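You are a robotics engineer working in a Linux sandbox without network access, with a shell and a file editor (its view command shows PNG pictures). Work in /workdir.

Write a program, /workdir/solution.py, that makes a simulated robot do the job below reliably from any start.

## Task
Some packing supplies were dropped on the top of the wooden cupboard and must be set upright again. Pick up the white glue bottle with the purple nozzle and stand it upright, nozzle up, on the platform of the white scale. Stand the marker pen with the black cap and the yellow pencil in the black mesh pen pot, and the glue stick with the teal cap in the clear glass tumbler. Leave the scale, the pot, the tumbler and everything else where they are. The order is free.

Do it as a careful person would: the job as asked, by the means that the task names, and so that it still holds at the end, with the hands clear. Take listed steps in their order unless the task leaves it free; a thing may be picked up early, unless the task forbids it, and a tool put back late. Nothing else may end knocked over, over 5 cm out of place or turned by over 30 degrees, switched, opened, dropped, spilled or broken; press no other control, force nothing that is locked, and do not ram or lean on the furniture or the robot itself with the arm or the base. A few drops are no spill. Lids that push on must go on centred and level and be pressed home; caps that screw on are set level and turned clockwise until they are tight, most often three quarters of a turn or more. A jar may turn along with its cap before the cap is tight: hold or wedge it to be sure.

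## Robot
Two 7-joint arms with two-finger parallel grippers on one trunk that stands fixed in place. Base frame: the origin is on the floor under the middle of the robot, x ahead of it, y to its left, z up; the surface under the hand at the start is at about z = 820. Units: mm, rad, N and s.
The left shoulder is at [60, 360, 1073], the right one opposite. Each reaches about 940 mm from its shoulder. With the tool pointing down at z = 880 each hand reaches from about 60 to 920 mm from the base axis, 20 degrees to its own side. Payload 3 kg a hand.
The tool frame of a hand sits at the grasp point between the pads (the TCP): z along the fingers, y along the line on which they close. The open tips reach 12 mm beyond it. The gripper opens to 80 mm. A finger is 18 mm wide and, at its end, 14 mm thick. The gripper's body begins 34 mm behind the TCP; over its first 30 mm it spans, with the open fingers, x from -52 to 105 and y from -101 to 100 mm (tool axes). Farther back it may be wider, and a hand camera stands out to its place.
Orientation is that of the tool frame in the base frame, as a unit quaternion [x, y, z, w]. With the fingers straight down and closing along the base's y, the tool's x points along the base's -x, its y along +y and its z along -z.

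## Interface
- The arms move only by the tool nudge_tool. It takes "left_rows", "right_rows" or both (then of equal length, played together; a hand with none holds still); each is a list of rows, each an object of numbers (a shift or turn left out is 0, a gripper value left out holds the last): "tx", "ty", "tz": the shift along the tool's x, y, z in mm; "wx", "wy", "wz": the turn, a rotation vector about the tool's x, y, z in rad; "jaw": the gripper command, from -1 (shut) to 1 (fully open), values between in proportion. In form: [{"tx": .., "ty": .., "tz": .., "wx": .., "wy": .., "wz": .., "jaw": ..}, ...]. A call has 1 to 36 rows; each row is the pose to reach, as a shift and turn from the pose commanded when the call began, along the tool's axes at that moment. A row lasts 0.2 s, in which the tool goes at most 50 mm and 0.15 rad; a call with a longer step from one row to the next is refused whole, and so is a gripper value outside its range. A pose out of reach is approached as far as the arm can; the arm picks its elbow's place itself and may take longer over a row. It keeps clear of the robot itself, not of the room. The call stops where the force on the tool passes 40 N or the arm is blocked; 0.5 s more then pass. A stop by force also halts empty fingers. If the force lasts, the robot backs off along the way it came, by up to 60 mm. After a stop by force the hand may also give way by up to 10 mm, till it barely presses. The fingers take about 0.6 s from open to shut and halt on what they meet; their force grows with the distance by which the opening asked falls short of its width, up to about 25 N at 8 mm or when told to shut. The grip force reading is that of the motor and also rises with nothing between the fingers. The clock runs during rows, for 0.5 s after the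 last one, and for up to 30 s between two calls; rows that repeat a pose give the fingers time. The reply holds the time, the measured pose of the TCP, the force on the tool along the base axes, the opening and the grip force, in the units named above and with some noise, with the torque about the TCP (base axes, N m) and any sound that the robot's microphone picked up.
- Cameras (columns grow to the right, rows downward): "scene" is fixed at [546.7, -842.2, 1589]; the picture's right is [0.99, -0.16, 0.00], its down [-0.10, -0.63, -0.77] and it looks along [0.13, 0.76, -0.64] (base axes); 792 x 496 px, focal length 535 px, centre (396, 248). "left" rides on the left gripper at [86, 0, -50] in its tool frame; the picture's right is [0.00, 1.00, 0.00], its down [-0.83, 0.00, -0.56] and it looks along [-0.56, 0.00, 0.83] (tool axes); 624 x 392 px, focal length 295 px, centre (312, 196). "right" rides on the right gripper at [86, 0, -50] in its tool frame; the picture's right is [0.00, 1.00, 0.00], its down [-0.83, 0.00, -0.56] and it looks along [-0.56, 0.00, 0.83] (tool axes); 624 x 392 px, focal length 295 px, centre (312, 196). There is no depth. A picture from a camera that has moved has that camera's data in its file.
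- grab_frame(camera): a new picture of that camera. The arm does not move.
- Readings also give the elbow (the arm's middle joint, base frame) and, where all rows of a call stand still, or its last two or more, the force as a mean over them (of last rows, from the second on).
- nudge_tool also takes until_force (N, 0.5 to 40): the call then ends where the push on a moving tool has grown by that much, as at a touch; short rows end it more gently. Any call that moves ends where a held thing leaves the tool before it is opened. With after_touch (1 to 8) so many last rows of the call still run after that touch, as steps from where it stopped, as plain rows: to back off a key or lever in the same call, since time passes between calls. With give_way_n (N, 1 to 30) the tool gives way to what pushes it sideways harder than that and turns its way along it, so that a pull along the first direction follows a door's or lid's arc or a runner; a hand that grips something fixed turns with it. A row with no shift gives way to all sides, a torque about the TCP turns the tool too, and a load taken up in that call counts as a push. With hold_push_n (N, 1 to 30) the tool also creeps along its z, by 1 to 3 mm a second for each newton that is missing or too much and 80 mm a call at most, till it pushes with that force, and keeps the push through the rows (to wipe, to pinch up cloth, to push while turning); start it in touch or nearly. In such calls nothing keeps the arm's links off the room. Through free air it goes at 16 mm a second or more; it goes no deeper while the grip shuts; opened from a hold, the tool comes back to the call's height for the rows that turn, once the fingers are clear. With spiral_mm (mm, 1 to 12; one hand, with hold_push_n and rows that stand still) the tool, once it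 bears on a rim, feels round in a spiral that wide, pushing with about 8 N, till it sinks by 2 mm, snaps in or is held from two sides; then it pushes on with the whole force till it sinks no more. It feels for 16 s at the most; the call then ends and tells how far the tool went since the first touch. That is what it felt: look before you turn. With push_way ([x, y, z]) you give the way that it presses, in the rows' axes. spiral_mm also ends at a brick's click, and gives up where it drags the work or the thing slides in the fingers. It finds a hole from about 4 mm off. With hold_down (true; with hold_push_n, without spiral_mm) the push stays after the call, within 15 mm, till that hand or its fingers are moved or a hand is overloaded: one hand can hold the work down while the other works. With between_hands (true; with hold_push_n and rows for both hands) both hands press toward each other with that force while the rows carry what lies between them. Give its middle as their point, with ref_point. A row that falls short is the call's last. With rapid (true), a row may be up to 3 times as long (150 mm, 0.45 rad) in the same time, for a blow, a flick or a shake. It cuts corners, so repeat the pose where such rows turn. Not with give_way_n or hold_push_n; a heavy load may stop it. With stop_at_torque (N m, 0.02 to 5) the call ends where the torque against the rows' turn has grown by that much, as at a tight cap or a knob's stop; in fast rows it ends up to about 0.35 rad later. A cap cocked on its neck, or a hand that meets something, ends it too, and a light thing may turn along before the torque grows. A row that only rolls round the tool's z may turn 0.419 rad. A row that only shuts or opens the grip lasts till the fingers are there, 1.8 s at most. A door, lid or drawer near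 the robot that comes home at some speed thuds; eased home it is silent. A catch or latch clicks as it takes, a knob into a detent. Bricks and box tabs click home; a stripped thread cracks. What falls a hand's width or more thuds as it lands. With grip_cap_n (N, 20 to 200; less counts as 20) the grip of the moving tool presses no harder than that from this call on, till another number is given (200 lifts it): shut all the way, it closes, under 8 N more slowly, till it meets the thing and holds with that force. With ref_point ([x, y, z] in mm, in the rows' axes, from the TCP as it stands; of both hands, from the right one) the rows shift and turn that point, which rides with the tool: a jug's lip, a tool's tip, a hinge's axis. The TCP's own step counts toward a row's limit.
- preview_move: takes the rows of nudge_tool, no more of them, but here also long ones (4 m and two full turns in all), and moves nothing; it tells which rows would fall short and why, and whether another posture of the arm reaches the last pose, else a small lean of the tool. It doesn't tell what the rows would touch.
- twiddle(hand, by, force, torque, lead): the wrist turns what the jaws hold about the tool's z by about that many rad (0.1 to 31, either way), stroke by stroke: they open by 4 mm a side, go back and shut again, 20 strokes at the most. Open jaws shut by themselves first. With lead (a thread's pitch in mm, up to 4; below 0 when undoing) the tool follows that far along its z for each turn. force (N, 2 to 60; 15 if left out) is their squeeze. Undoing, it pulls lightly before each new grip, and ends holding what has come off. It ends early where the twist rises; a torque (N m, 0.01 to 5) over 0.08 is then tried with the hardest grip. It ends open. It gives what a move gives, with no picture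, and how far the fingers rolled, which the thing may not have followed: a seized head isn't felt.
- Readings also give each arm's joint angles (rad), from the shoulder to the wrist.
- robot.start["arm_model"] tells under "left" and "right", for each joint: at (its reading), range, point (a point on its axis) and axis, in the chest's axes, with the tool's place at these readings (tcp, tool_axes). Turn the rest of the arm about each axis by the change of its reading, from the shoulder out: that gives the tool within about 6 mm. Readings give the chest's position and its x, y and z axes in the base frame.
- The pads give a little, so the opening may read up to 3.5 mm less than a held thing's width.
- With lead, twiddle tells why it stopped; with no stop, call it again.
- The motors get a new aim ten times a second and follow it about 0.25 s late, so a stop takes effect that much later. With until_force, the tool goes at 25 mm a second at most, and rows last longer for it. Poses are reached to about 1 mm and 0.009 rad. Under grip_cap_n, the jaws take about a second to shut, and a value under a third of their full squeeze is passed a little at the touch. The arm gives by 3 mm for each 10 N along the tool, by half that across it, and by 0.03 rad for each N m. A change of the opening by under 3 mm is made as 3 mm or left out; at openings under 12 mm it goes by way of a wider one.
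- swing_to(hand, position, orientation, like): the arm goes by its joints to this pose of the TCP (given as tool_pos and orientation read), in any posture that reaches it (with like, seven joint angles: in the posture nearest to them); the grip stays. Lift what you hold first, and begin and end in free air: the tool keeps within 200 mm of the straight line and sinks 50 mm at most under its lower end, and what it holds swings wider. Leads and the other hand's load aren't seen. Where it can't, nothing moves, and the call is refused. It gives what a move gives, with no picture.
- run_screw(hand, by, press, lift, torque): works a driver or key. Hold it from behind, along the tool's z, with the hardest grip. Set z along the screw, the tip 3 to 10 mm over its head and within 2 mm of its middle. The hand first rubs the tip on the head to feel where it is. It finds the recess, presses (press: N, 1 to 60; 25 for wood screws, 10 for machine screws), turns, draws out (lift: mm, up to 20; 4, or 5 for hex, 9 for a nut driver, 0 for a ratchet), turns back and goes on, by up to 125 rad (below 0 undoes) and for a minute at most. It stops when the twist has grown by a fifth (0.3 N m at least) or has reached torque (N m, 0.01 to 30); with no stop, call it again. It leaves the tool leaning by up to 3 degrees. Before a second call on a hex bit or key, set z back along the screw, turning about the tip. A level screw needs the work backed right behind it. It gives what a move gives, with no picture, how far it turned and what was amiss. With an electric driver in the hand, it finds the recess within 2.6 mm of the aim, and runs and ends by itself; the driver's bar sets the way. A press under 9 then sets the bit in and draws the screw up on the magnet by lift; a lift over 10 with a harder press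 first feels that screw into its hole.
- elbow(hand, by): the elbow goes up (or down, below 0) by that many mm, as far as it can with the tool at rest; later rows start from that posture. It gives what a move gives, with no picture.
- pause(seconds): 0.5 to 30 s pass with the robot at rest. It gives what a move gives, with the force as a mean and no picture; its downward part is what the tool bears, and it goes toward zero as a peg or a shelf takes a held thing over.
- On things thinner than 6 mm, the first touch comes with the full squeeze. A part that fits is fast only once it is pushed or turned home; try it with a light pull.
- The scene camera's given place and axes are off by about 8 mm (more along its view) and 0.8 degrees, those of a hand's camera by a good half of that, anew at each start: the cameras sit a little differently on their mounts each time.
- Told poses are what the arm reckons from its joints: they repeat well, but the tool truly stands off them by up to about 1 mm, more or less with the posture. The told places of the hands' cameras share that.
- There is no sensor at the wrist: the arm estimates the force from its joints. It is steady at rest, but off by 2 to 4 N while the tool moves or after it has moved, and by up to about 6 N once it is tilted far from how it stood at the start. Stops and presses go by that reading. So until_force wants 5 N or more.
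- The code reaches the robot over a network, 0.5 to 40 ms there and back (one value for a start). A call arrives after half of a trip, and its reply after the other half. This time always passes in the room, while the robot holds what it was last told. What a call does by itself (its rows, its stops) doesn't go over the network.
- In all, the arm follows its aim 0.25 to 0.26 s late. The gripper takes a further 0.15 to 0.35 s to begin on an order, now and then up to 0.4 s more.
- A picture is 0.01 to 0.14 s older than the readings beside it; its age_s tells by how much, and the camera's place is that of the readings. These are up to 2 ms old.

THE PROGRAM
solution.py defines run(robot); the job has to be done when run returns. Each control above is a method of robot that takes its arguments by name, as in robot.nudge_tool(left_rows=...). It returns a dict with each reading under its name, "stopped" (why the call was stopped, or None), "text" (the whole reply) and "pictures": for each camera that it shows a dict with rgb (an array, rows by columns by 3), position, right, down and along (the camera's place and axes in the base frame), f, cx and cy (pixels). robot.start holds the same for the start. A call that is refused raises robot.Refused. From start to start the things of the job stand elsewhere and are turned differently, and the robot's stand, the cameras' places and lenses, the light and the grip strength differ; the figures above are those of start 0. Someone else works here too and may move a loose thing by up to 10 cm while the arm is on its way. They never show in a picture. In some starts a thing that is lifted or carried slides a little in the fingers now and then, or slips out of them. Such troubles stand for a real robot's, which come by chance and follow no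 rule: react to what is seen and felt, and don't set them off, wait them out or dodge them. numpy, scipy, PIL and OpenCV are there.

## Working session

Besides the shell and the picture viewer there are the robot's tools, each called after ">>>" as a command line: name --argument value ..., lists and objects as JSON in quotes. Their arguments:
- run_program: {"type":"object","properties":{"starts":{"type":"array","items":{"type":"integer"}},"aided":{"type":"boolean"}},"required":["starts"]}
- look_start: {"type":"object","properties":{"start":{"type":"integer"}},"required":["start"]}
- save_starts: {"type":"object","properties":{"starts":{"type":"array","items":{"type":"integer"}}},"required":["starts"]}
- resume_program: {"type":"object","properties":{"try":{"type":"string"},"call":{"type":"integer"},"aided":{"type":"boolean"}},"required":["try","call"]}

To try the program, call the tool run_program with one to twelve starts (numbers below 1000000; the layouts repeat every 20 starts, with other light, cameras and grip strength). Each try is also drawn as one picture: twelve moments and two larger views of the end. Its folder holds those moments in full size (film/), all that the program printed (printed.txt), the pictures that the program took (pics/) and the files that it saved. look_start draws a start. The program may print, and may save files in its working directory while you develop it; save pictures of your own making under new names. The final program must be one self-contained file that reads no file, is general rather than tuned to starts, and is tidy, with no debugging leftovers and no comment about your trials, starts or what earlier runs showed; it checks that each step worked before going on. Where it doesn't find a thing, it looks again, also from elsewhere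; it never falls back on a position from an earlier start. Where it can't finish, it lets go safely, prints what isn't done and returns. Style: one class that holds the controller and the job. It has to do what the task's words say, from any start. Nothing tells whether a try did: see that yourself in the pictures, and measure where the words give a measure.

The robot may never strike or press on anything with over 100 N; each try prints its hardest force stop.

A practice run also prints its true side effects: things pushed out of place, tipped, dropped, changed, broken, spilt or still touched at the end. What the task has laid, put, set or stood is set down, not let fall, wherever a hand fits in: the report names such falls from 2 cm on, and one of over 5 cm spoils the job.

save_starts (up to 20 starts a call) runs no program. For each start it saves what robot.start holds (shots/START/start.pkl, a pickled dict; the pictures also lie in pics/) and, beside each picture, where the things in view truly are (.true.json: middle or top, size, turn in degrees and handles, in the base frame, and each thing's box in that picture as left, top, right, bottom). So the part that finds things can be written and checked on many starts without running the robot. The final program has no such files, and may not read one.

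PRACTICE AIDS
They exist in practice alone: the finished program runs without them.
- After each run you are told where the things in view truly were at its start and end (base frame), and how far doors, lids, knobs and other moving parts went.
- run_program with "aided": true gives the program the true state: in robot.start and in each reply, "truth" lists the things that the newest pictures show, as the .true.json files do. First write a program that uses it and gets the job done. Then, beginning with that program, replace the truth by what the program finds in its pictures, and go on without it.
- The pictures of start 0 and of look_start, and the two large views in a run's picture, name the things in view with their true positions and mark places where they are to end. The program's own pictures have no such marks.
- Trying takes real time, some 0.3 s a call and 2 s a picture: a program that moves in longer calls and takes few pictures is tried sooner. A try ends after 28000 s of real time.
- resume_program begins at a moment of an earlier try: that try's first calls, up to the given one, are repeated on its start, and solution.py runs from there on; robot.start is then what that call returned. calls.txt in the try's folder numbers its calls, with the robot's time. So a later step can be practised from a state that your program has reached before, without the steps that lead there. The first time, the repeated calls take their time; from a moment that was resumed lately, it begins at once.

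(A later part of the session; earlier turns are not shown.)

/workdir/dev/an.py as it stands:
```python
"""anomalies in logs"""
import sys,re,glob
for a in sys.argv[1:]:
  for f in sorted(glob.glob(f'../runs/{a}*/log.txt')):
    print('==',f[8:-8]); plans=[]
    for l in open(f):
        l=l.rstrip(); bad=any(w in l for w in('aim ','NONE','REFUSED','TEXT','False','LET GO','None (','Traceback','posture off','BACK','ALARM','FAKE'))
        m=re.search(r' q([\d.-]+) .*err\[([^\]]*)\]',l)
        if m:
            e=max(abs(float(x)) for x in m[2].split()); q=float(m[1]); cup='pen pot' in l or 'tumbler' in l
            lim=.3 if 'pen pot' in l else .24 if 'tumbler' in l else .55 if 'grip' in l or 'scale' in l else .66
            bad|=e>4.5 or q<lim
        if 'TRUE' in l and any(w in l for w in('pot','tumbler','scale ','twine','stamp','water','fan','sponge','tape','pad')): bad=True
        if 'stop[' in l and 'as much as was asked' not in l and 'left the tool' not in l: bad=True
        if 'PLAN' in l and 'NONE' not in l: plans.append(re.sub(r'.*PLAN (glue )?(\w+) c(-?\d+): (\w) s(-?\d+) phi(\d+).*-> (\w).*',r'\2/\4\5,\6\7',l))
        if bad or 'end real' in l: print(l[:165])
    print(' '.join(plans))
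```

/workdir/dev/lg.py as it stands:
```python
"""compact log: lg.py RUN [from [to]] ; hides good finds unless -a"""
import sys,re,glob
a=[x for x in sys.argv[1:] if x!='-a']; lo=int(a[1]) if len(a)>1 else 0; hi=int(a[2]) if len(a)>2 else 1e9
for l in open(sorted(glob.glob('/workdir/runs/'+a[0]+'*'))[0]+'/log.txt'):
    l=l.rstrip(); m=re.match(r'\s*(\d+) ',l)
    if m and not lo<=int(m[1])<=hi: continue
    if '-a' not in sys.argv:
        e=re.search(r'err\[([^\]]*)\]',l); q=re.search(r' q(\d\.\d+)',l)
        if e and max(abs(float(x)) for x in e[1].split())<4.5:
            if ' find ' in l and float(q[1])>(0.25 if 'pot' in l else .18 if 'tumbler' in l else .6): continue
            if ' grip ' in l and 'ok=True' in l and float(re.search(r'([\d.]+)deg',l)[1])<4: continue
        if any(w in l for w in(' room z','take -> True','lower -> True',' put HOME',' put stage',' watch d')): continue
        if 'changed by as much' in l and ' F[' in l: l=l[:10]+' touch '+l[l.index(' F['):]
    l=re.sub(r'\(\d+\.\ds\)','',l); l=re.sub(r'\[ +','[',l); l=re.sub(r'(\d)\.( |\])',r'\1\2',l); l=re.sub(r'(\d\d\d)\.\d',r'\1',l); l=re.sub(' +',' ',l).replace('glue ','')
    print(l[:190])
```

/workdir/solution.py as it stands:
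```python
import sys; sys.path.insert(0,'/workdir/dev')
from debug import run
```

```bash
cd /workdir/dev; cp sol.py ../solution.py; python an.py 023 | cut -c1-170 | head -120
```

```text
== 023_start240
207  364s  find pen pot v[60, 61] q0.26 [ 851.  -249.2  819.1] t0 err[-1.  -4.2] tt0 (0.1s)
213  375s  find pen pot v[62, 63] q0.20 [ 851.  -244.2  819.1] t0 err[-1.   0.8] tt0 (0.1s)
239  421s  find pen pot v[68, 69] q0.20 [ 853.5 -249.2  819.1] t0 err[ 1.5 -4.2] tt0 (0.1s)
245  433s  find pen pot v[70, 71] q0.26 [ 851.  -244.2  819.1] t0 err[-1.   0.8] tt0 (0.1s)
272  470s end real 1518s cpu 90 rss 286
stick/l22,30s stick/r40,30H bottle/r54,90H bottle/r54,90H marker/l46,77s marker/r46,57H pencil/r55,57H
== 023_start241
 54   96s    TEXT heard: thud
 54   96s BACK OFF RuntimeError: the glue stick slipped out of the fingers
 74  128s BACK OFF RuntimeError: the glue stick slipped out of the fingers
 88  145s  find glue stick v[25, 26] q0.44 [784.9 263.6 844.5] t74 err[ 8.9 55.6 -5.5] tt90 (0.5s)
 91  149s  find glue stick v[25, 26, 27] q0.44 [782.6 265.4 849.2] t68 err[ 6.6 57.4 -0.8] tt90 (0.5s)
 94  154s  find glue stick v[26, 27, 28] q0.45 [783.7 265.6 846.8] t69 err[ 7.7 57.6 -3.2] tt90 (0.7s)
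110  173s  find glue stick v5 q0.43 [787.  265.7 849.5] t63 err[11.  57.7 -0.5] tt90 (3.3s)
116  184s  find glue stick v[34, 35] q0.70 [781.2 206.  851. ] t90 err[ 5.2 -2.   1. ] tt90 (0.7s)
184  304s    TRUE pen pot moved [-58.   2.   0.] to [635.0, -263.0, 869.0] tilt 0
200  335s  find scale v[56, 57] q0.44 [698.  249.5 820.8] t0 err[ 2.  -0.5] tt0 (0.1s)
251  415s  grip v[71, 72] ok=True q0.53 moved[ 1.2 -0.6  0.7] 0.5deg tilt8 err[ 2.1 -1.   0.2] tt82 w19.1 (0.7s)
257  426s  find pen pot v[73, 74] q0.14 [ 633.  -265.5  820.8] t0 err[-2.  -2.5] tt0 (0.1s)
281  469s BACK OFF RuntimeError: the pencil slipped out of the fingers
317  540s  find pen pot v[86, 87] q0.20 [ 635.5 -265.5  820.8] t0 err[ 0.5 -2.5] tt0 (0.1s)
344  581s end real 1638s cpu 112 rss 290
stick/l22,15s stick/l22,65s stick/l22,65s stick/r40,30H bottle/r-10,90H marker/l40,77H pencil/l38,57H pencil/l38,57H
== 023_start244
159  276s  find scale v[47, 48] q0.28 [723.5 322.  820.5] t0 err[27.5 22. ] tt0 (0.2s)
227  397s  find pen pot v[65, 66] q0.10 [ 936.  -246.8  820.5] t0 err[2.  3.2] tt0 (0.1s)
259  457s  find pen pot v[73, 74] q0.15 [ 934.8 -253.   820.5] t0 err[ 0.8 -3. ] tt0 (0.1s)
297  505s end real 1583s cpu 96 rss 284
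stick/l22,0s stick/r40,30H bottle/r-50,105s bottle/l-20,77H marker/l8,105s marker/r46,65H pencil/r55,65H
== 023_start245
 54  101s    REFUSED swing_to it found no way there; nothing moved {'hand': 'left', 'position': [754.7070126829029, 84.82546239654812, 960.0021801825097], 'like': [0
 55  101s    REFUSED swing_to it found no way there; nothing moved {'hand': 'left', 'position': [841.0793145358881, 92.53644993194968, 1039.8536015412337], 'like': [
 62  113s  grip v[19, 20] ok=True q0.48 moved[-0.7  0.7  0.3] 0.2deg tilt0 err[ 0.3 -1.  -0.3] tt1 w24.1 (0.4s)
 68  122s  grip v[21, 22] ok=True q0.39 moved[ 0.8  1.  -0.2] 1.9deg tilt2 err[ 0.3 -0.  -0.4] tt0 w24.1 (0.4s)
217  366s  find pen pot v[62, 63] q0.14 [ 833.5 -343.8  819.5] t0 err[-2.5  2.2] tt0 (0.1s)
243  412s  find pen pot v[68, 69] q0.26 [ 836.  -345.   819.5] t0 err[0. 1.] tt0 (0.2s)
279  466s end real 1497s cpu 92 rss 288
stick/l22,45s stick/r40,45H bottle/r-30,77H bottle/r-30,77H marker/l8,90s marker/r46,65H pencil/r38,65H
== 023_start247
 41   46s PLAN glue stick c4: NONE (6.3s)
142  238s    REFUSED swing_to it found no way there; nothing moved {'hand': 'right', 'position': [765.2649765745143, 17.736122590304376, 1086.4459306788988], 'like':
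185  306s  find scale v[52, 53] q0.45 [745.5 347.  820.1] t0 err[-0.5 -3. ] tt0 (0.2s)
212  359s    swing posture off 1.37
212  359s BACK OFF RuntimeError: the marker slipped out of the fingers
244  412s  find pen pot v[66, 67] q0.29 [ 740.5 -179.2  820.1] t0 err[0.5 0.8] tt0 (0.2s)
276  468s  find pen pot v[74, 75] q0.19 [ 739.2 -178.   820.1] t0 err[-1.8  2. ] tt0 (0.1s)
306  510s end real 1577s cpu 95 rss 285
stick/l22,45s stick/r40,45H bottle/r-30,105s bottle/l-10,77H marker/l46,65H marker/l46,57H pencil/r55,65H
== 023_start248
135  228s BACK OFF RuntimeError: the glue bottle slipped out of the fingers
161  274s  find scale v[46, 47] q0.48 [695.5 296.5 820.6] t0 err[-0.5 -3.5] tt0 (0.2s)
191  321s BACK OFF RuntimeError: the marker slipped out of the fingers
246  414s    TEXT heard: thud
246  414s BACK OFF RuntimeError: the marker slipped out of the fingers
271  460s  find pen pot v[72, 73] q0.18 [ 836.8 -221.   820.6] t0 err[-3.2  7. ] tt0 (0.1s)
277  472s  find pen pot v[74, 75] q0.22 [ 844.2 -226.   820.6] t0 err[4.2 2. ] tt0 (0.1s)
282  476s  find pencil v[76, 77] q0.66 [ 853.1 -229.6  898.2] t31 err[-5.9 -1.6  1.2] tt65 (0.9s)
304  512s end real 1591s cpu 108 rss 286
stick/l40,45H bottle/r-60,105s bottle/r-70,90s bottle/l-20,77H bottle/l-20,77H marker/l32,77s marker/l32,77s marker/r46,65H pencil/r38,65H
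== 023_start250
186  324s  find pen pot v[53, 54] q0.17 [ 750.5 -173.   819.8] t0 err[-1.5  0. ] tt0 (0.1s)
192  335s  find pen pot v[55, 56] q0.13 [ 750.5 -173.   819.8] t0 err[-1.5  0. ] tt0 (0.1s)
218  380s  find pen pot v[61, 62] q0.21 [ 756.8 -174.2  819.8] t0 err[ 4.8 -1.2] tt0 (0.1s)
224  391s  find pen pot v[63, 64] q0.17 [ 751.8 -173.   819.8] t0 err[-0.2  0. ] tt0 (0.1s)
251  428s end real 1392s cpu 88 rss 284
bottle/r54,57H stick/l22,15s stick/r40,30H marker/l8,90s marker/l46,65H pencil/l38,65H
== 023_start251
116  204s    swing posture off 0.18
194  335s  find pen pot v[55, 56] q0.22 [ 839.8 -226.8  821.1] t0 err[ 1.8 -0.8] tt0 (0.1s)
200  346s  find pen pot v[57, 58] q0.18 [ 839.8 -224.2  821.1] t0 err[1.8 1.8] tt0 (0.1s)
220  384s BACK OFF RuntimeError: the pencil slipped out of the fingers
256  451s  find pen pot v[69, 70] q0.24 [ 839.8 -223.   821.1] t0 err[1.8 3. ] tt0 (0.1s)
286  492s end real 1502s cpu 92 rss 287
bottle/r0,45s bottle/l0,45H stick/l40,30H marker/l-35,77s marker/r46,57H pencil/r38,65H pencil/r55,57H
== 023_start252
 97  171s  grip v[29, 30] ok=True q0.54 moved[0.1 0.1 2.2] 0.5deg tilt0 err[ 1.4 -0.7  1.7] tt0 w24.4 (0.9s)
127  223s  grip v[37, 38] ok=True q0.47 moved[-0.3 -0.5  0.2] 1.4deg tilt1 err[ 0.3  0.1 -0.7] tt0 w24.6 (0.4s)
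133  234s  grip v[39, 40] ok=True q0.52 moved[ 0.2  1.4 -2.6] 2.0deg tilt2 err[-0.3  1.6 -3.2] tt2 w24.6 (0.4s)
197  345s  find pen pot v[55, 56] q0.13 [ 865.5 -184.2  820.1] t0 err[0.5 2.8] tt0 (0.1s)
203  356s  find pen pot v[57, 58] q0.27 [ 865.5 -185.5  820.1] t0 err[0.5 1.5] tt0 (0.1s)
229  402s  find pen pot v[63, 64] q0.12 [ 871.8 -184.2  820.1] t0 err[6.8 2.8] tt0 (0.1s)
235  413s  find pen pot v[65, 66] q0.18 [ 865.5 -186.8  820.1] t0 err[0.5 0.2] tt0 (0.1s)
271  458s end real 1452s cpu 88 rss 289
bottle/r54,45H stick/l22,30s stick/r33,0H marker/l32,105s marker/r46,57H pencil/r72,65H
== 023_start253
 61  111s  grip v[19, 20] ok=True q0.49 moved[ 0.1 -0.  -0.4] 0.0deg tilt0 err[-0.8 -0.5 -0.1] tt0 w25.0 (0.5s)
 96  170s  grip v[29, 30] ok=True q0.52 moved[ 0.1  0.8 -1.8] 1.2deg tilt1 err[ 0.3 -0.9 -2. ] tt1 w24.7 (0.5s)
156  283s  find scale v[45, 46] q0.27 [696.  144.5 820.8] t0 err[ 0.  -5.5] tt0 (0.2s)
219  395s  find marker v[62, 63] q0.74 [ 947.6 -329.8  893. ] t28 err[-8.4 -1.8  3. ] tt70 (1.0s)
240  433s  find pen pot v[66, 67] q0.23 [ 939.8 -334.2  820.8] t0 err[-0.2 -2.2] tt0 (0.1s)
246  444s  find pen pot v[68, 69] q0.22 [ 938.5 -331.8  820.8] t0 err[-1.5  0.2] tt0 (0.1s)
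273  488s end real 1500s cpu 96 rss 285
stick/l22,15s stick/r33,0H bottle/r-30,105s bottle/l-10,77H marker/r56,45H marker/r56,45H pencil/r38,77H
== 023_start254
 40   47s  find glue stick v17 q0.57 [964.5 375.  868.4] t0 err[-1.5  1.   0.4] tt0 (19.1s)
110  192s  grip v[34, 35] ok=True q0.49 moved[ 0.1  0.2 -0. ] 0.0deg tilt0 err[-1.1 -0.5 -0.8] tt1 w25.1 (0.8s)
176  311s  find scale v[52, 53] q0.52 [693.5 249.5 819.9] t0 err[-2.5 -0.5] tt0 (0.2s)
236  422s  find pen pot v[68, 69] q0.20 [ 819.8 -193.   819.9] t0 err[-0.2 -1. ] tt0 (0.1s)
242  434s  find pen pot v[70, 71] q0.28 [ 819.8 -189.2  819.9] t0 err[-0.2  2.8] tt0 (0.1s)
268  481s  find pen pot v[76, 77] q0.21 [ 819.8 -190.5  819.9] t0 err[-0.2  1.5] tt0 (0.1s)
274  492s  find pen pot v[78, 79] q0.29 [ 819.8 -190.5  819.9] t0 err[-0.2  1.5] tt0 (0.1s)
304  535s end real 1645s cpu 101 rss 288
stick/l40,45s stick/l40,45s stick/r33,0H bottle/r-30,105s bottle/l-20,77H marker/l32,90s marker/r46,57H pencil/r55,57H
== 023_start259
 58  109s  grip v[19, 20] ok=True q0.54 moved[-0.1 -0.8  1.3] 0.6deg tilt0 err[-0.4 -1.1  0.8] tt0 w24.9 (0.3s)
 64  118s  grip v[21, 22] ok=True q0.54 moved[ 0.4 -0.7  0.9] 0.6deg tilt1 err[ 0.  -1.6  1.4] tt0 w24.9 (0.3s)
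112  205s    REFUSED swing_to it found no way there; nothing moved {'hand': 'right', 'position': [811.4427694999475, -102.92834481289401, 1079.7402670560548], 'like'
155  273s  find scale v[45, 46] q0.12 [796. 247. 820.] t0 err[ 0. -3.] tt0 (0.2s)
223  392s  find pen pot v[63, 64] q0.12 [ 919.8 -251.8  820. ] t0 err[-0.2  1.2] tt0 (0.1s)
255  448s  find pen pot v[71, 72] q0.24 [ 919.8 -254.2  820. ] t0 err[-0.2 -1.2] tt0 (0.1s)
282  489s end real 1567s cpu 90 rss 288
stick/l22,15s stick/r40,30H bottle/r-40,105s bottle/l0,90H marker/l8,90s marker/r46,65H pencil/r55,77H
```

```bash
cd /workdir/dev; for r in 241 247 248 251; do echo == $r; grep -B4 -A4 "BACK OFF" ../runs/023_start$r/log.txt | grep -E "drift|take|TRUE|BACK|INHAND|stop" | cut -c1-150; done
```

```text
== 241
 54   94s    INHAND [-55.8 109.1 128.2] w0.0 g15.6 z850.0
 54   96s    stop[swing_to]  held thing left the tool; the commanded pose is now the measured one F[1.8, -2.7, -0.9] z961.7
 54   96s BACK OFF RuntimeError: the glue stick slipped out of the fingers
 55   96s    TRUE glue stick moved [6. 0. 0.] to [776.0, 208.0, 850.0] tilt 90
 74  126s    INHAND [ 1.8 -0.2 51.8] w0.0 g16.8 z850.0
 74  128s    stop[nudge_tool] and): the held thing left the tool; the commanded pose is now the measured one F[2.4, -0.1, -1.4] z897.7
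 74  128s BACK OFF RuntimeError: the glue stick slipped out of the fingers
278  463s    stop[nudge_tool] hand): the force on the tool changed by as much as was asked; the commanded pose now lies on the row's line, as far alon
281  465s    INHAND [-26.2   1.9 100.8] w0.0 g16.3 z824.0
281  469s    stop[nudge_tool] hand): the held thing left the tool; the commanded pose is now the measured one F[2.6, 0.4, 0.0] z923.0
281  469s BACK OFF RuntimeError: the pencil slipped out of the fingers
== 247
212  358s    INHAND [-29.7   0.6 153.3] w0.0 g29.1 z829.0
212  359s    stop[swing_to]  held thing left the tool; the commanded pose is now the measured one F[2.5, -1.3, -0.6] z981.4
212  359s BACK OFF RuntimeError: the marker slipped out of the fingers
== 248
134  224s    TRUE craft glue bottle moved [-1.  2.  0.] to [666.0, 140.0, 842.0] tilt 90
135  225s    INHAND [ 37.5 -15.7  40.3] w13.2 g0.3 z841.0
135  225s    TRUE pencil moved [ 0. -4.  0.] to [717.0, 36.0, 824.0] tilt 0
135  228s    stop[nudge_tool] and): the held thing left the tool; the commanded pose is now the measured one F[1.4, 0.4, 0.0] z888.7
135  228s BACK OFF RuntimeError: the glue bottle slipped out of the fingers
190  317s  drift [70.  0. 27.]
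191  317s    INHAND [31.9  1.  43.2] w0.0 g16.7 z830.0
191  321s    stop[nudge_tool] hand): the held thing left the tool; the commanded pose is now the measured one F[1.6, 0.9, 0.2] z864.8
191  321s BACK OFF RuntimeError: the marker slipped out of the fingers
246  413s    INHAND [136.6  -6.1 103.7] w0.0 g18.3 z891.0
246  414s    stop[swing_to] e held thing left the tool; the commanded pose is now the measured one F[0.9, -0.4, -0.3] z1062.0
246  414s BACK OFF RuntimeError: the marker slipped out of the fingers
== 251
217  377s    stop[nudge_tool]  hand): the force on the tool changed by as much as was asked; the commanded pose now lies on the row's line, as far alo
220  379s    INHAND [-27.8  -7.9 128.9] w0.0 g23.9 z824.0
220  384s    stop[nudge_tool]  hand): the held thing left the tool; the commanded pose is now the measured one F[1.3, -0.1, 5.2] z952.5
220  384s BACK OFF RuntimeError: the pencil slipped out of the fingers
```

```bash
cd /workdir/dev; python lg.py 023_start248 225 256 -a
```

```text
226 377s grip v[62, 63] ok=True q0.72 moved[0.1 0 0 ] 0.0deg tilt90 err[2 0.1 -0.4] tt36 w17.1 
226 377s lower -> True dz1.2
231 382s find marker v[64, 65] q0.92 [669 142 829] t90 err[2.4 1.9 -0.8] tt34 
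231 382s PLAN marker c4: r s46 phi65 w17/43 g0.9 [t25 cam^ c3.3] @[669 142 829] -> HOME r s46 phi65 w17/31 g0.9 [t57 camv c11.4] @[841 -223 891] 
236 392s find marker v[66] q1.04 [667 141 829] t90 err[0.5 0.6 -0.8] tt34 
240 399s find marker v[67] q0.95 [667 141 829] t90 err[0.4 0.3 -0.8] tt34 
243 402s TRUE marker pen moved [0 1 1] to [667, 142, 831] tilt 37
244 404s INHAND [38.9 -0.5 23.8] w17.1 g24.0 z967
244 410s take -> True w17.1 F[1.1, -0.9, -1.9]
244 410s put HOME r s46 phi65 w17/31 g0.9 [t57 camv c8.5] @[841 -223 891] 
246 413s INHAND [136 -6.1 103] w0.0 g18.3 z891
246 414s stop[swing_to] e held thing left the tool; the commanded pose is now the measured one F[0.9, -0.4, -0.3] z1062
246 414s TEXT heard: thud
246 414s BACK OFF RuntimeError: the marker slipped out of the fingers
252 421s find marker v[68, 69] q0.66 [852 -213 889] t17 err[-1.5 3.1 -1.9] tt73 
252 421s PLAN pencil c4: r s38 phi65 w8/34 g0.2 [t25 cam^ c2.8] @[719 41.8 824] -> HOME r s38 phi65 w8/34 g0.2 [t57 camv c13.6] @[854 -240 908] 
256 430s find pencil v[70] q1.09 [716 37.6 824] t90 err[-0.3 0.6 0.4] tt0 
```

View /workdir/runs/023_start248/film.png

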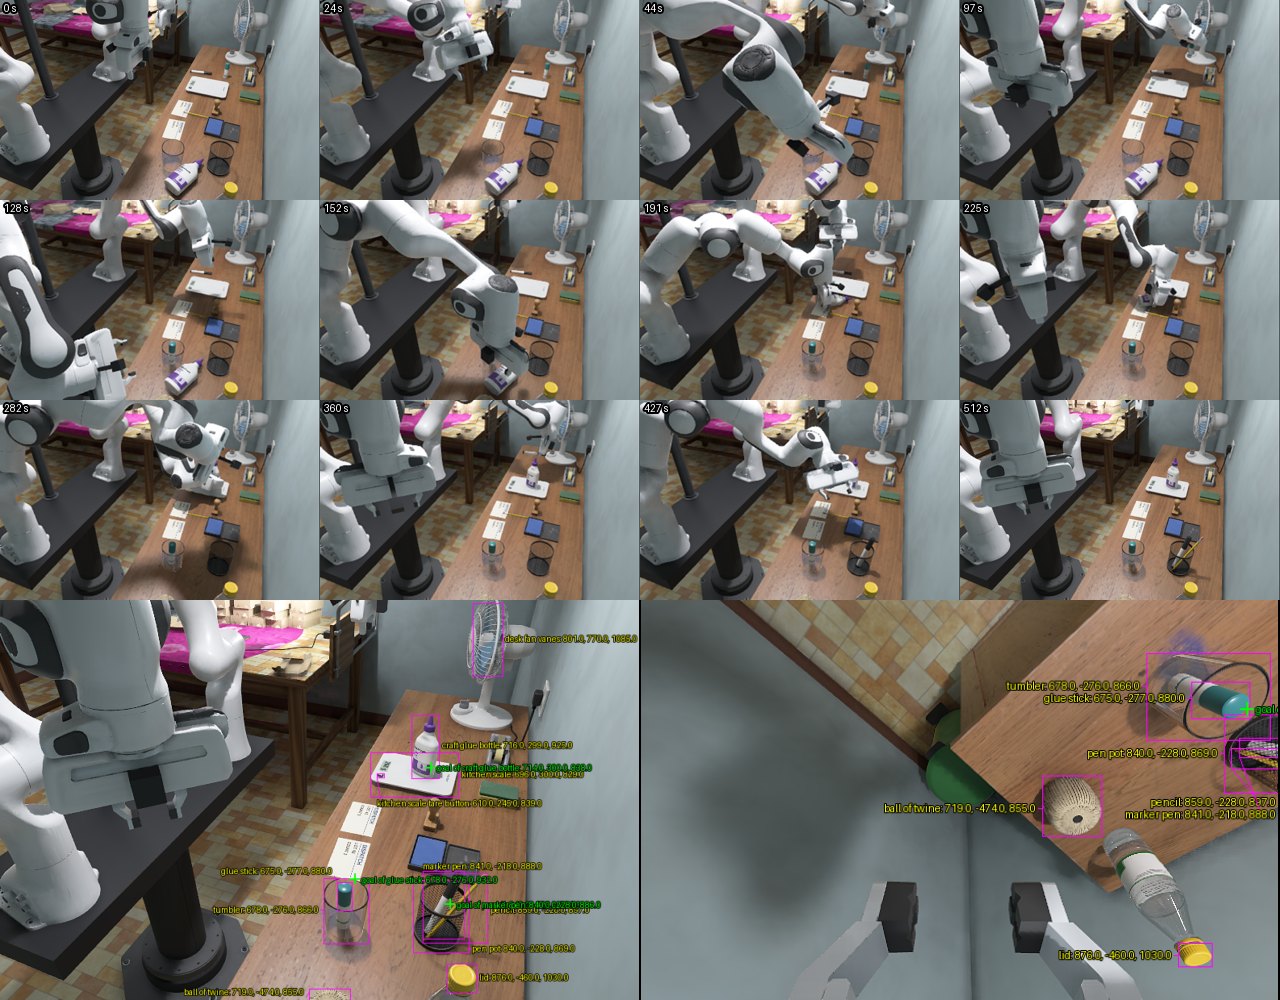

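```bash
cd /workdir; cmp solution.py dev/bak/sol_023.py && echo ok; grep -n "import\|open(" solution.py | head -20; grep -c "^class " solution.py
```

```text
ok
12:import math
13:from contextlib import suppress
14:from types import SimpleNamespace as Record
16:import cv2
17:import numpy as np
18:from scipy import ndimage
19:from scipy.sparse.csgraph import dijkstra
20:from scipy.spatial.distance import cdist
21:from scipy.spatial.transform import Rotation
1
```

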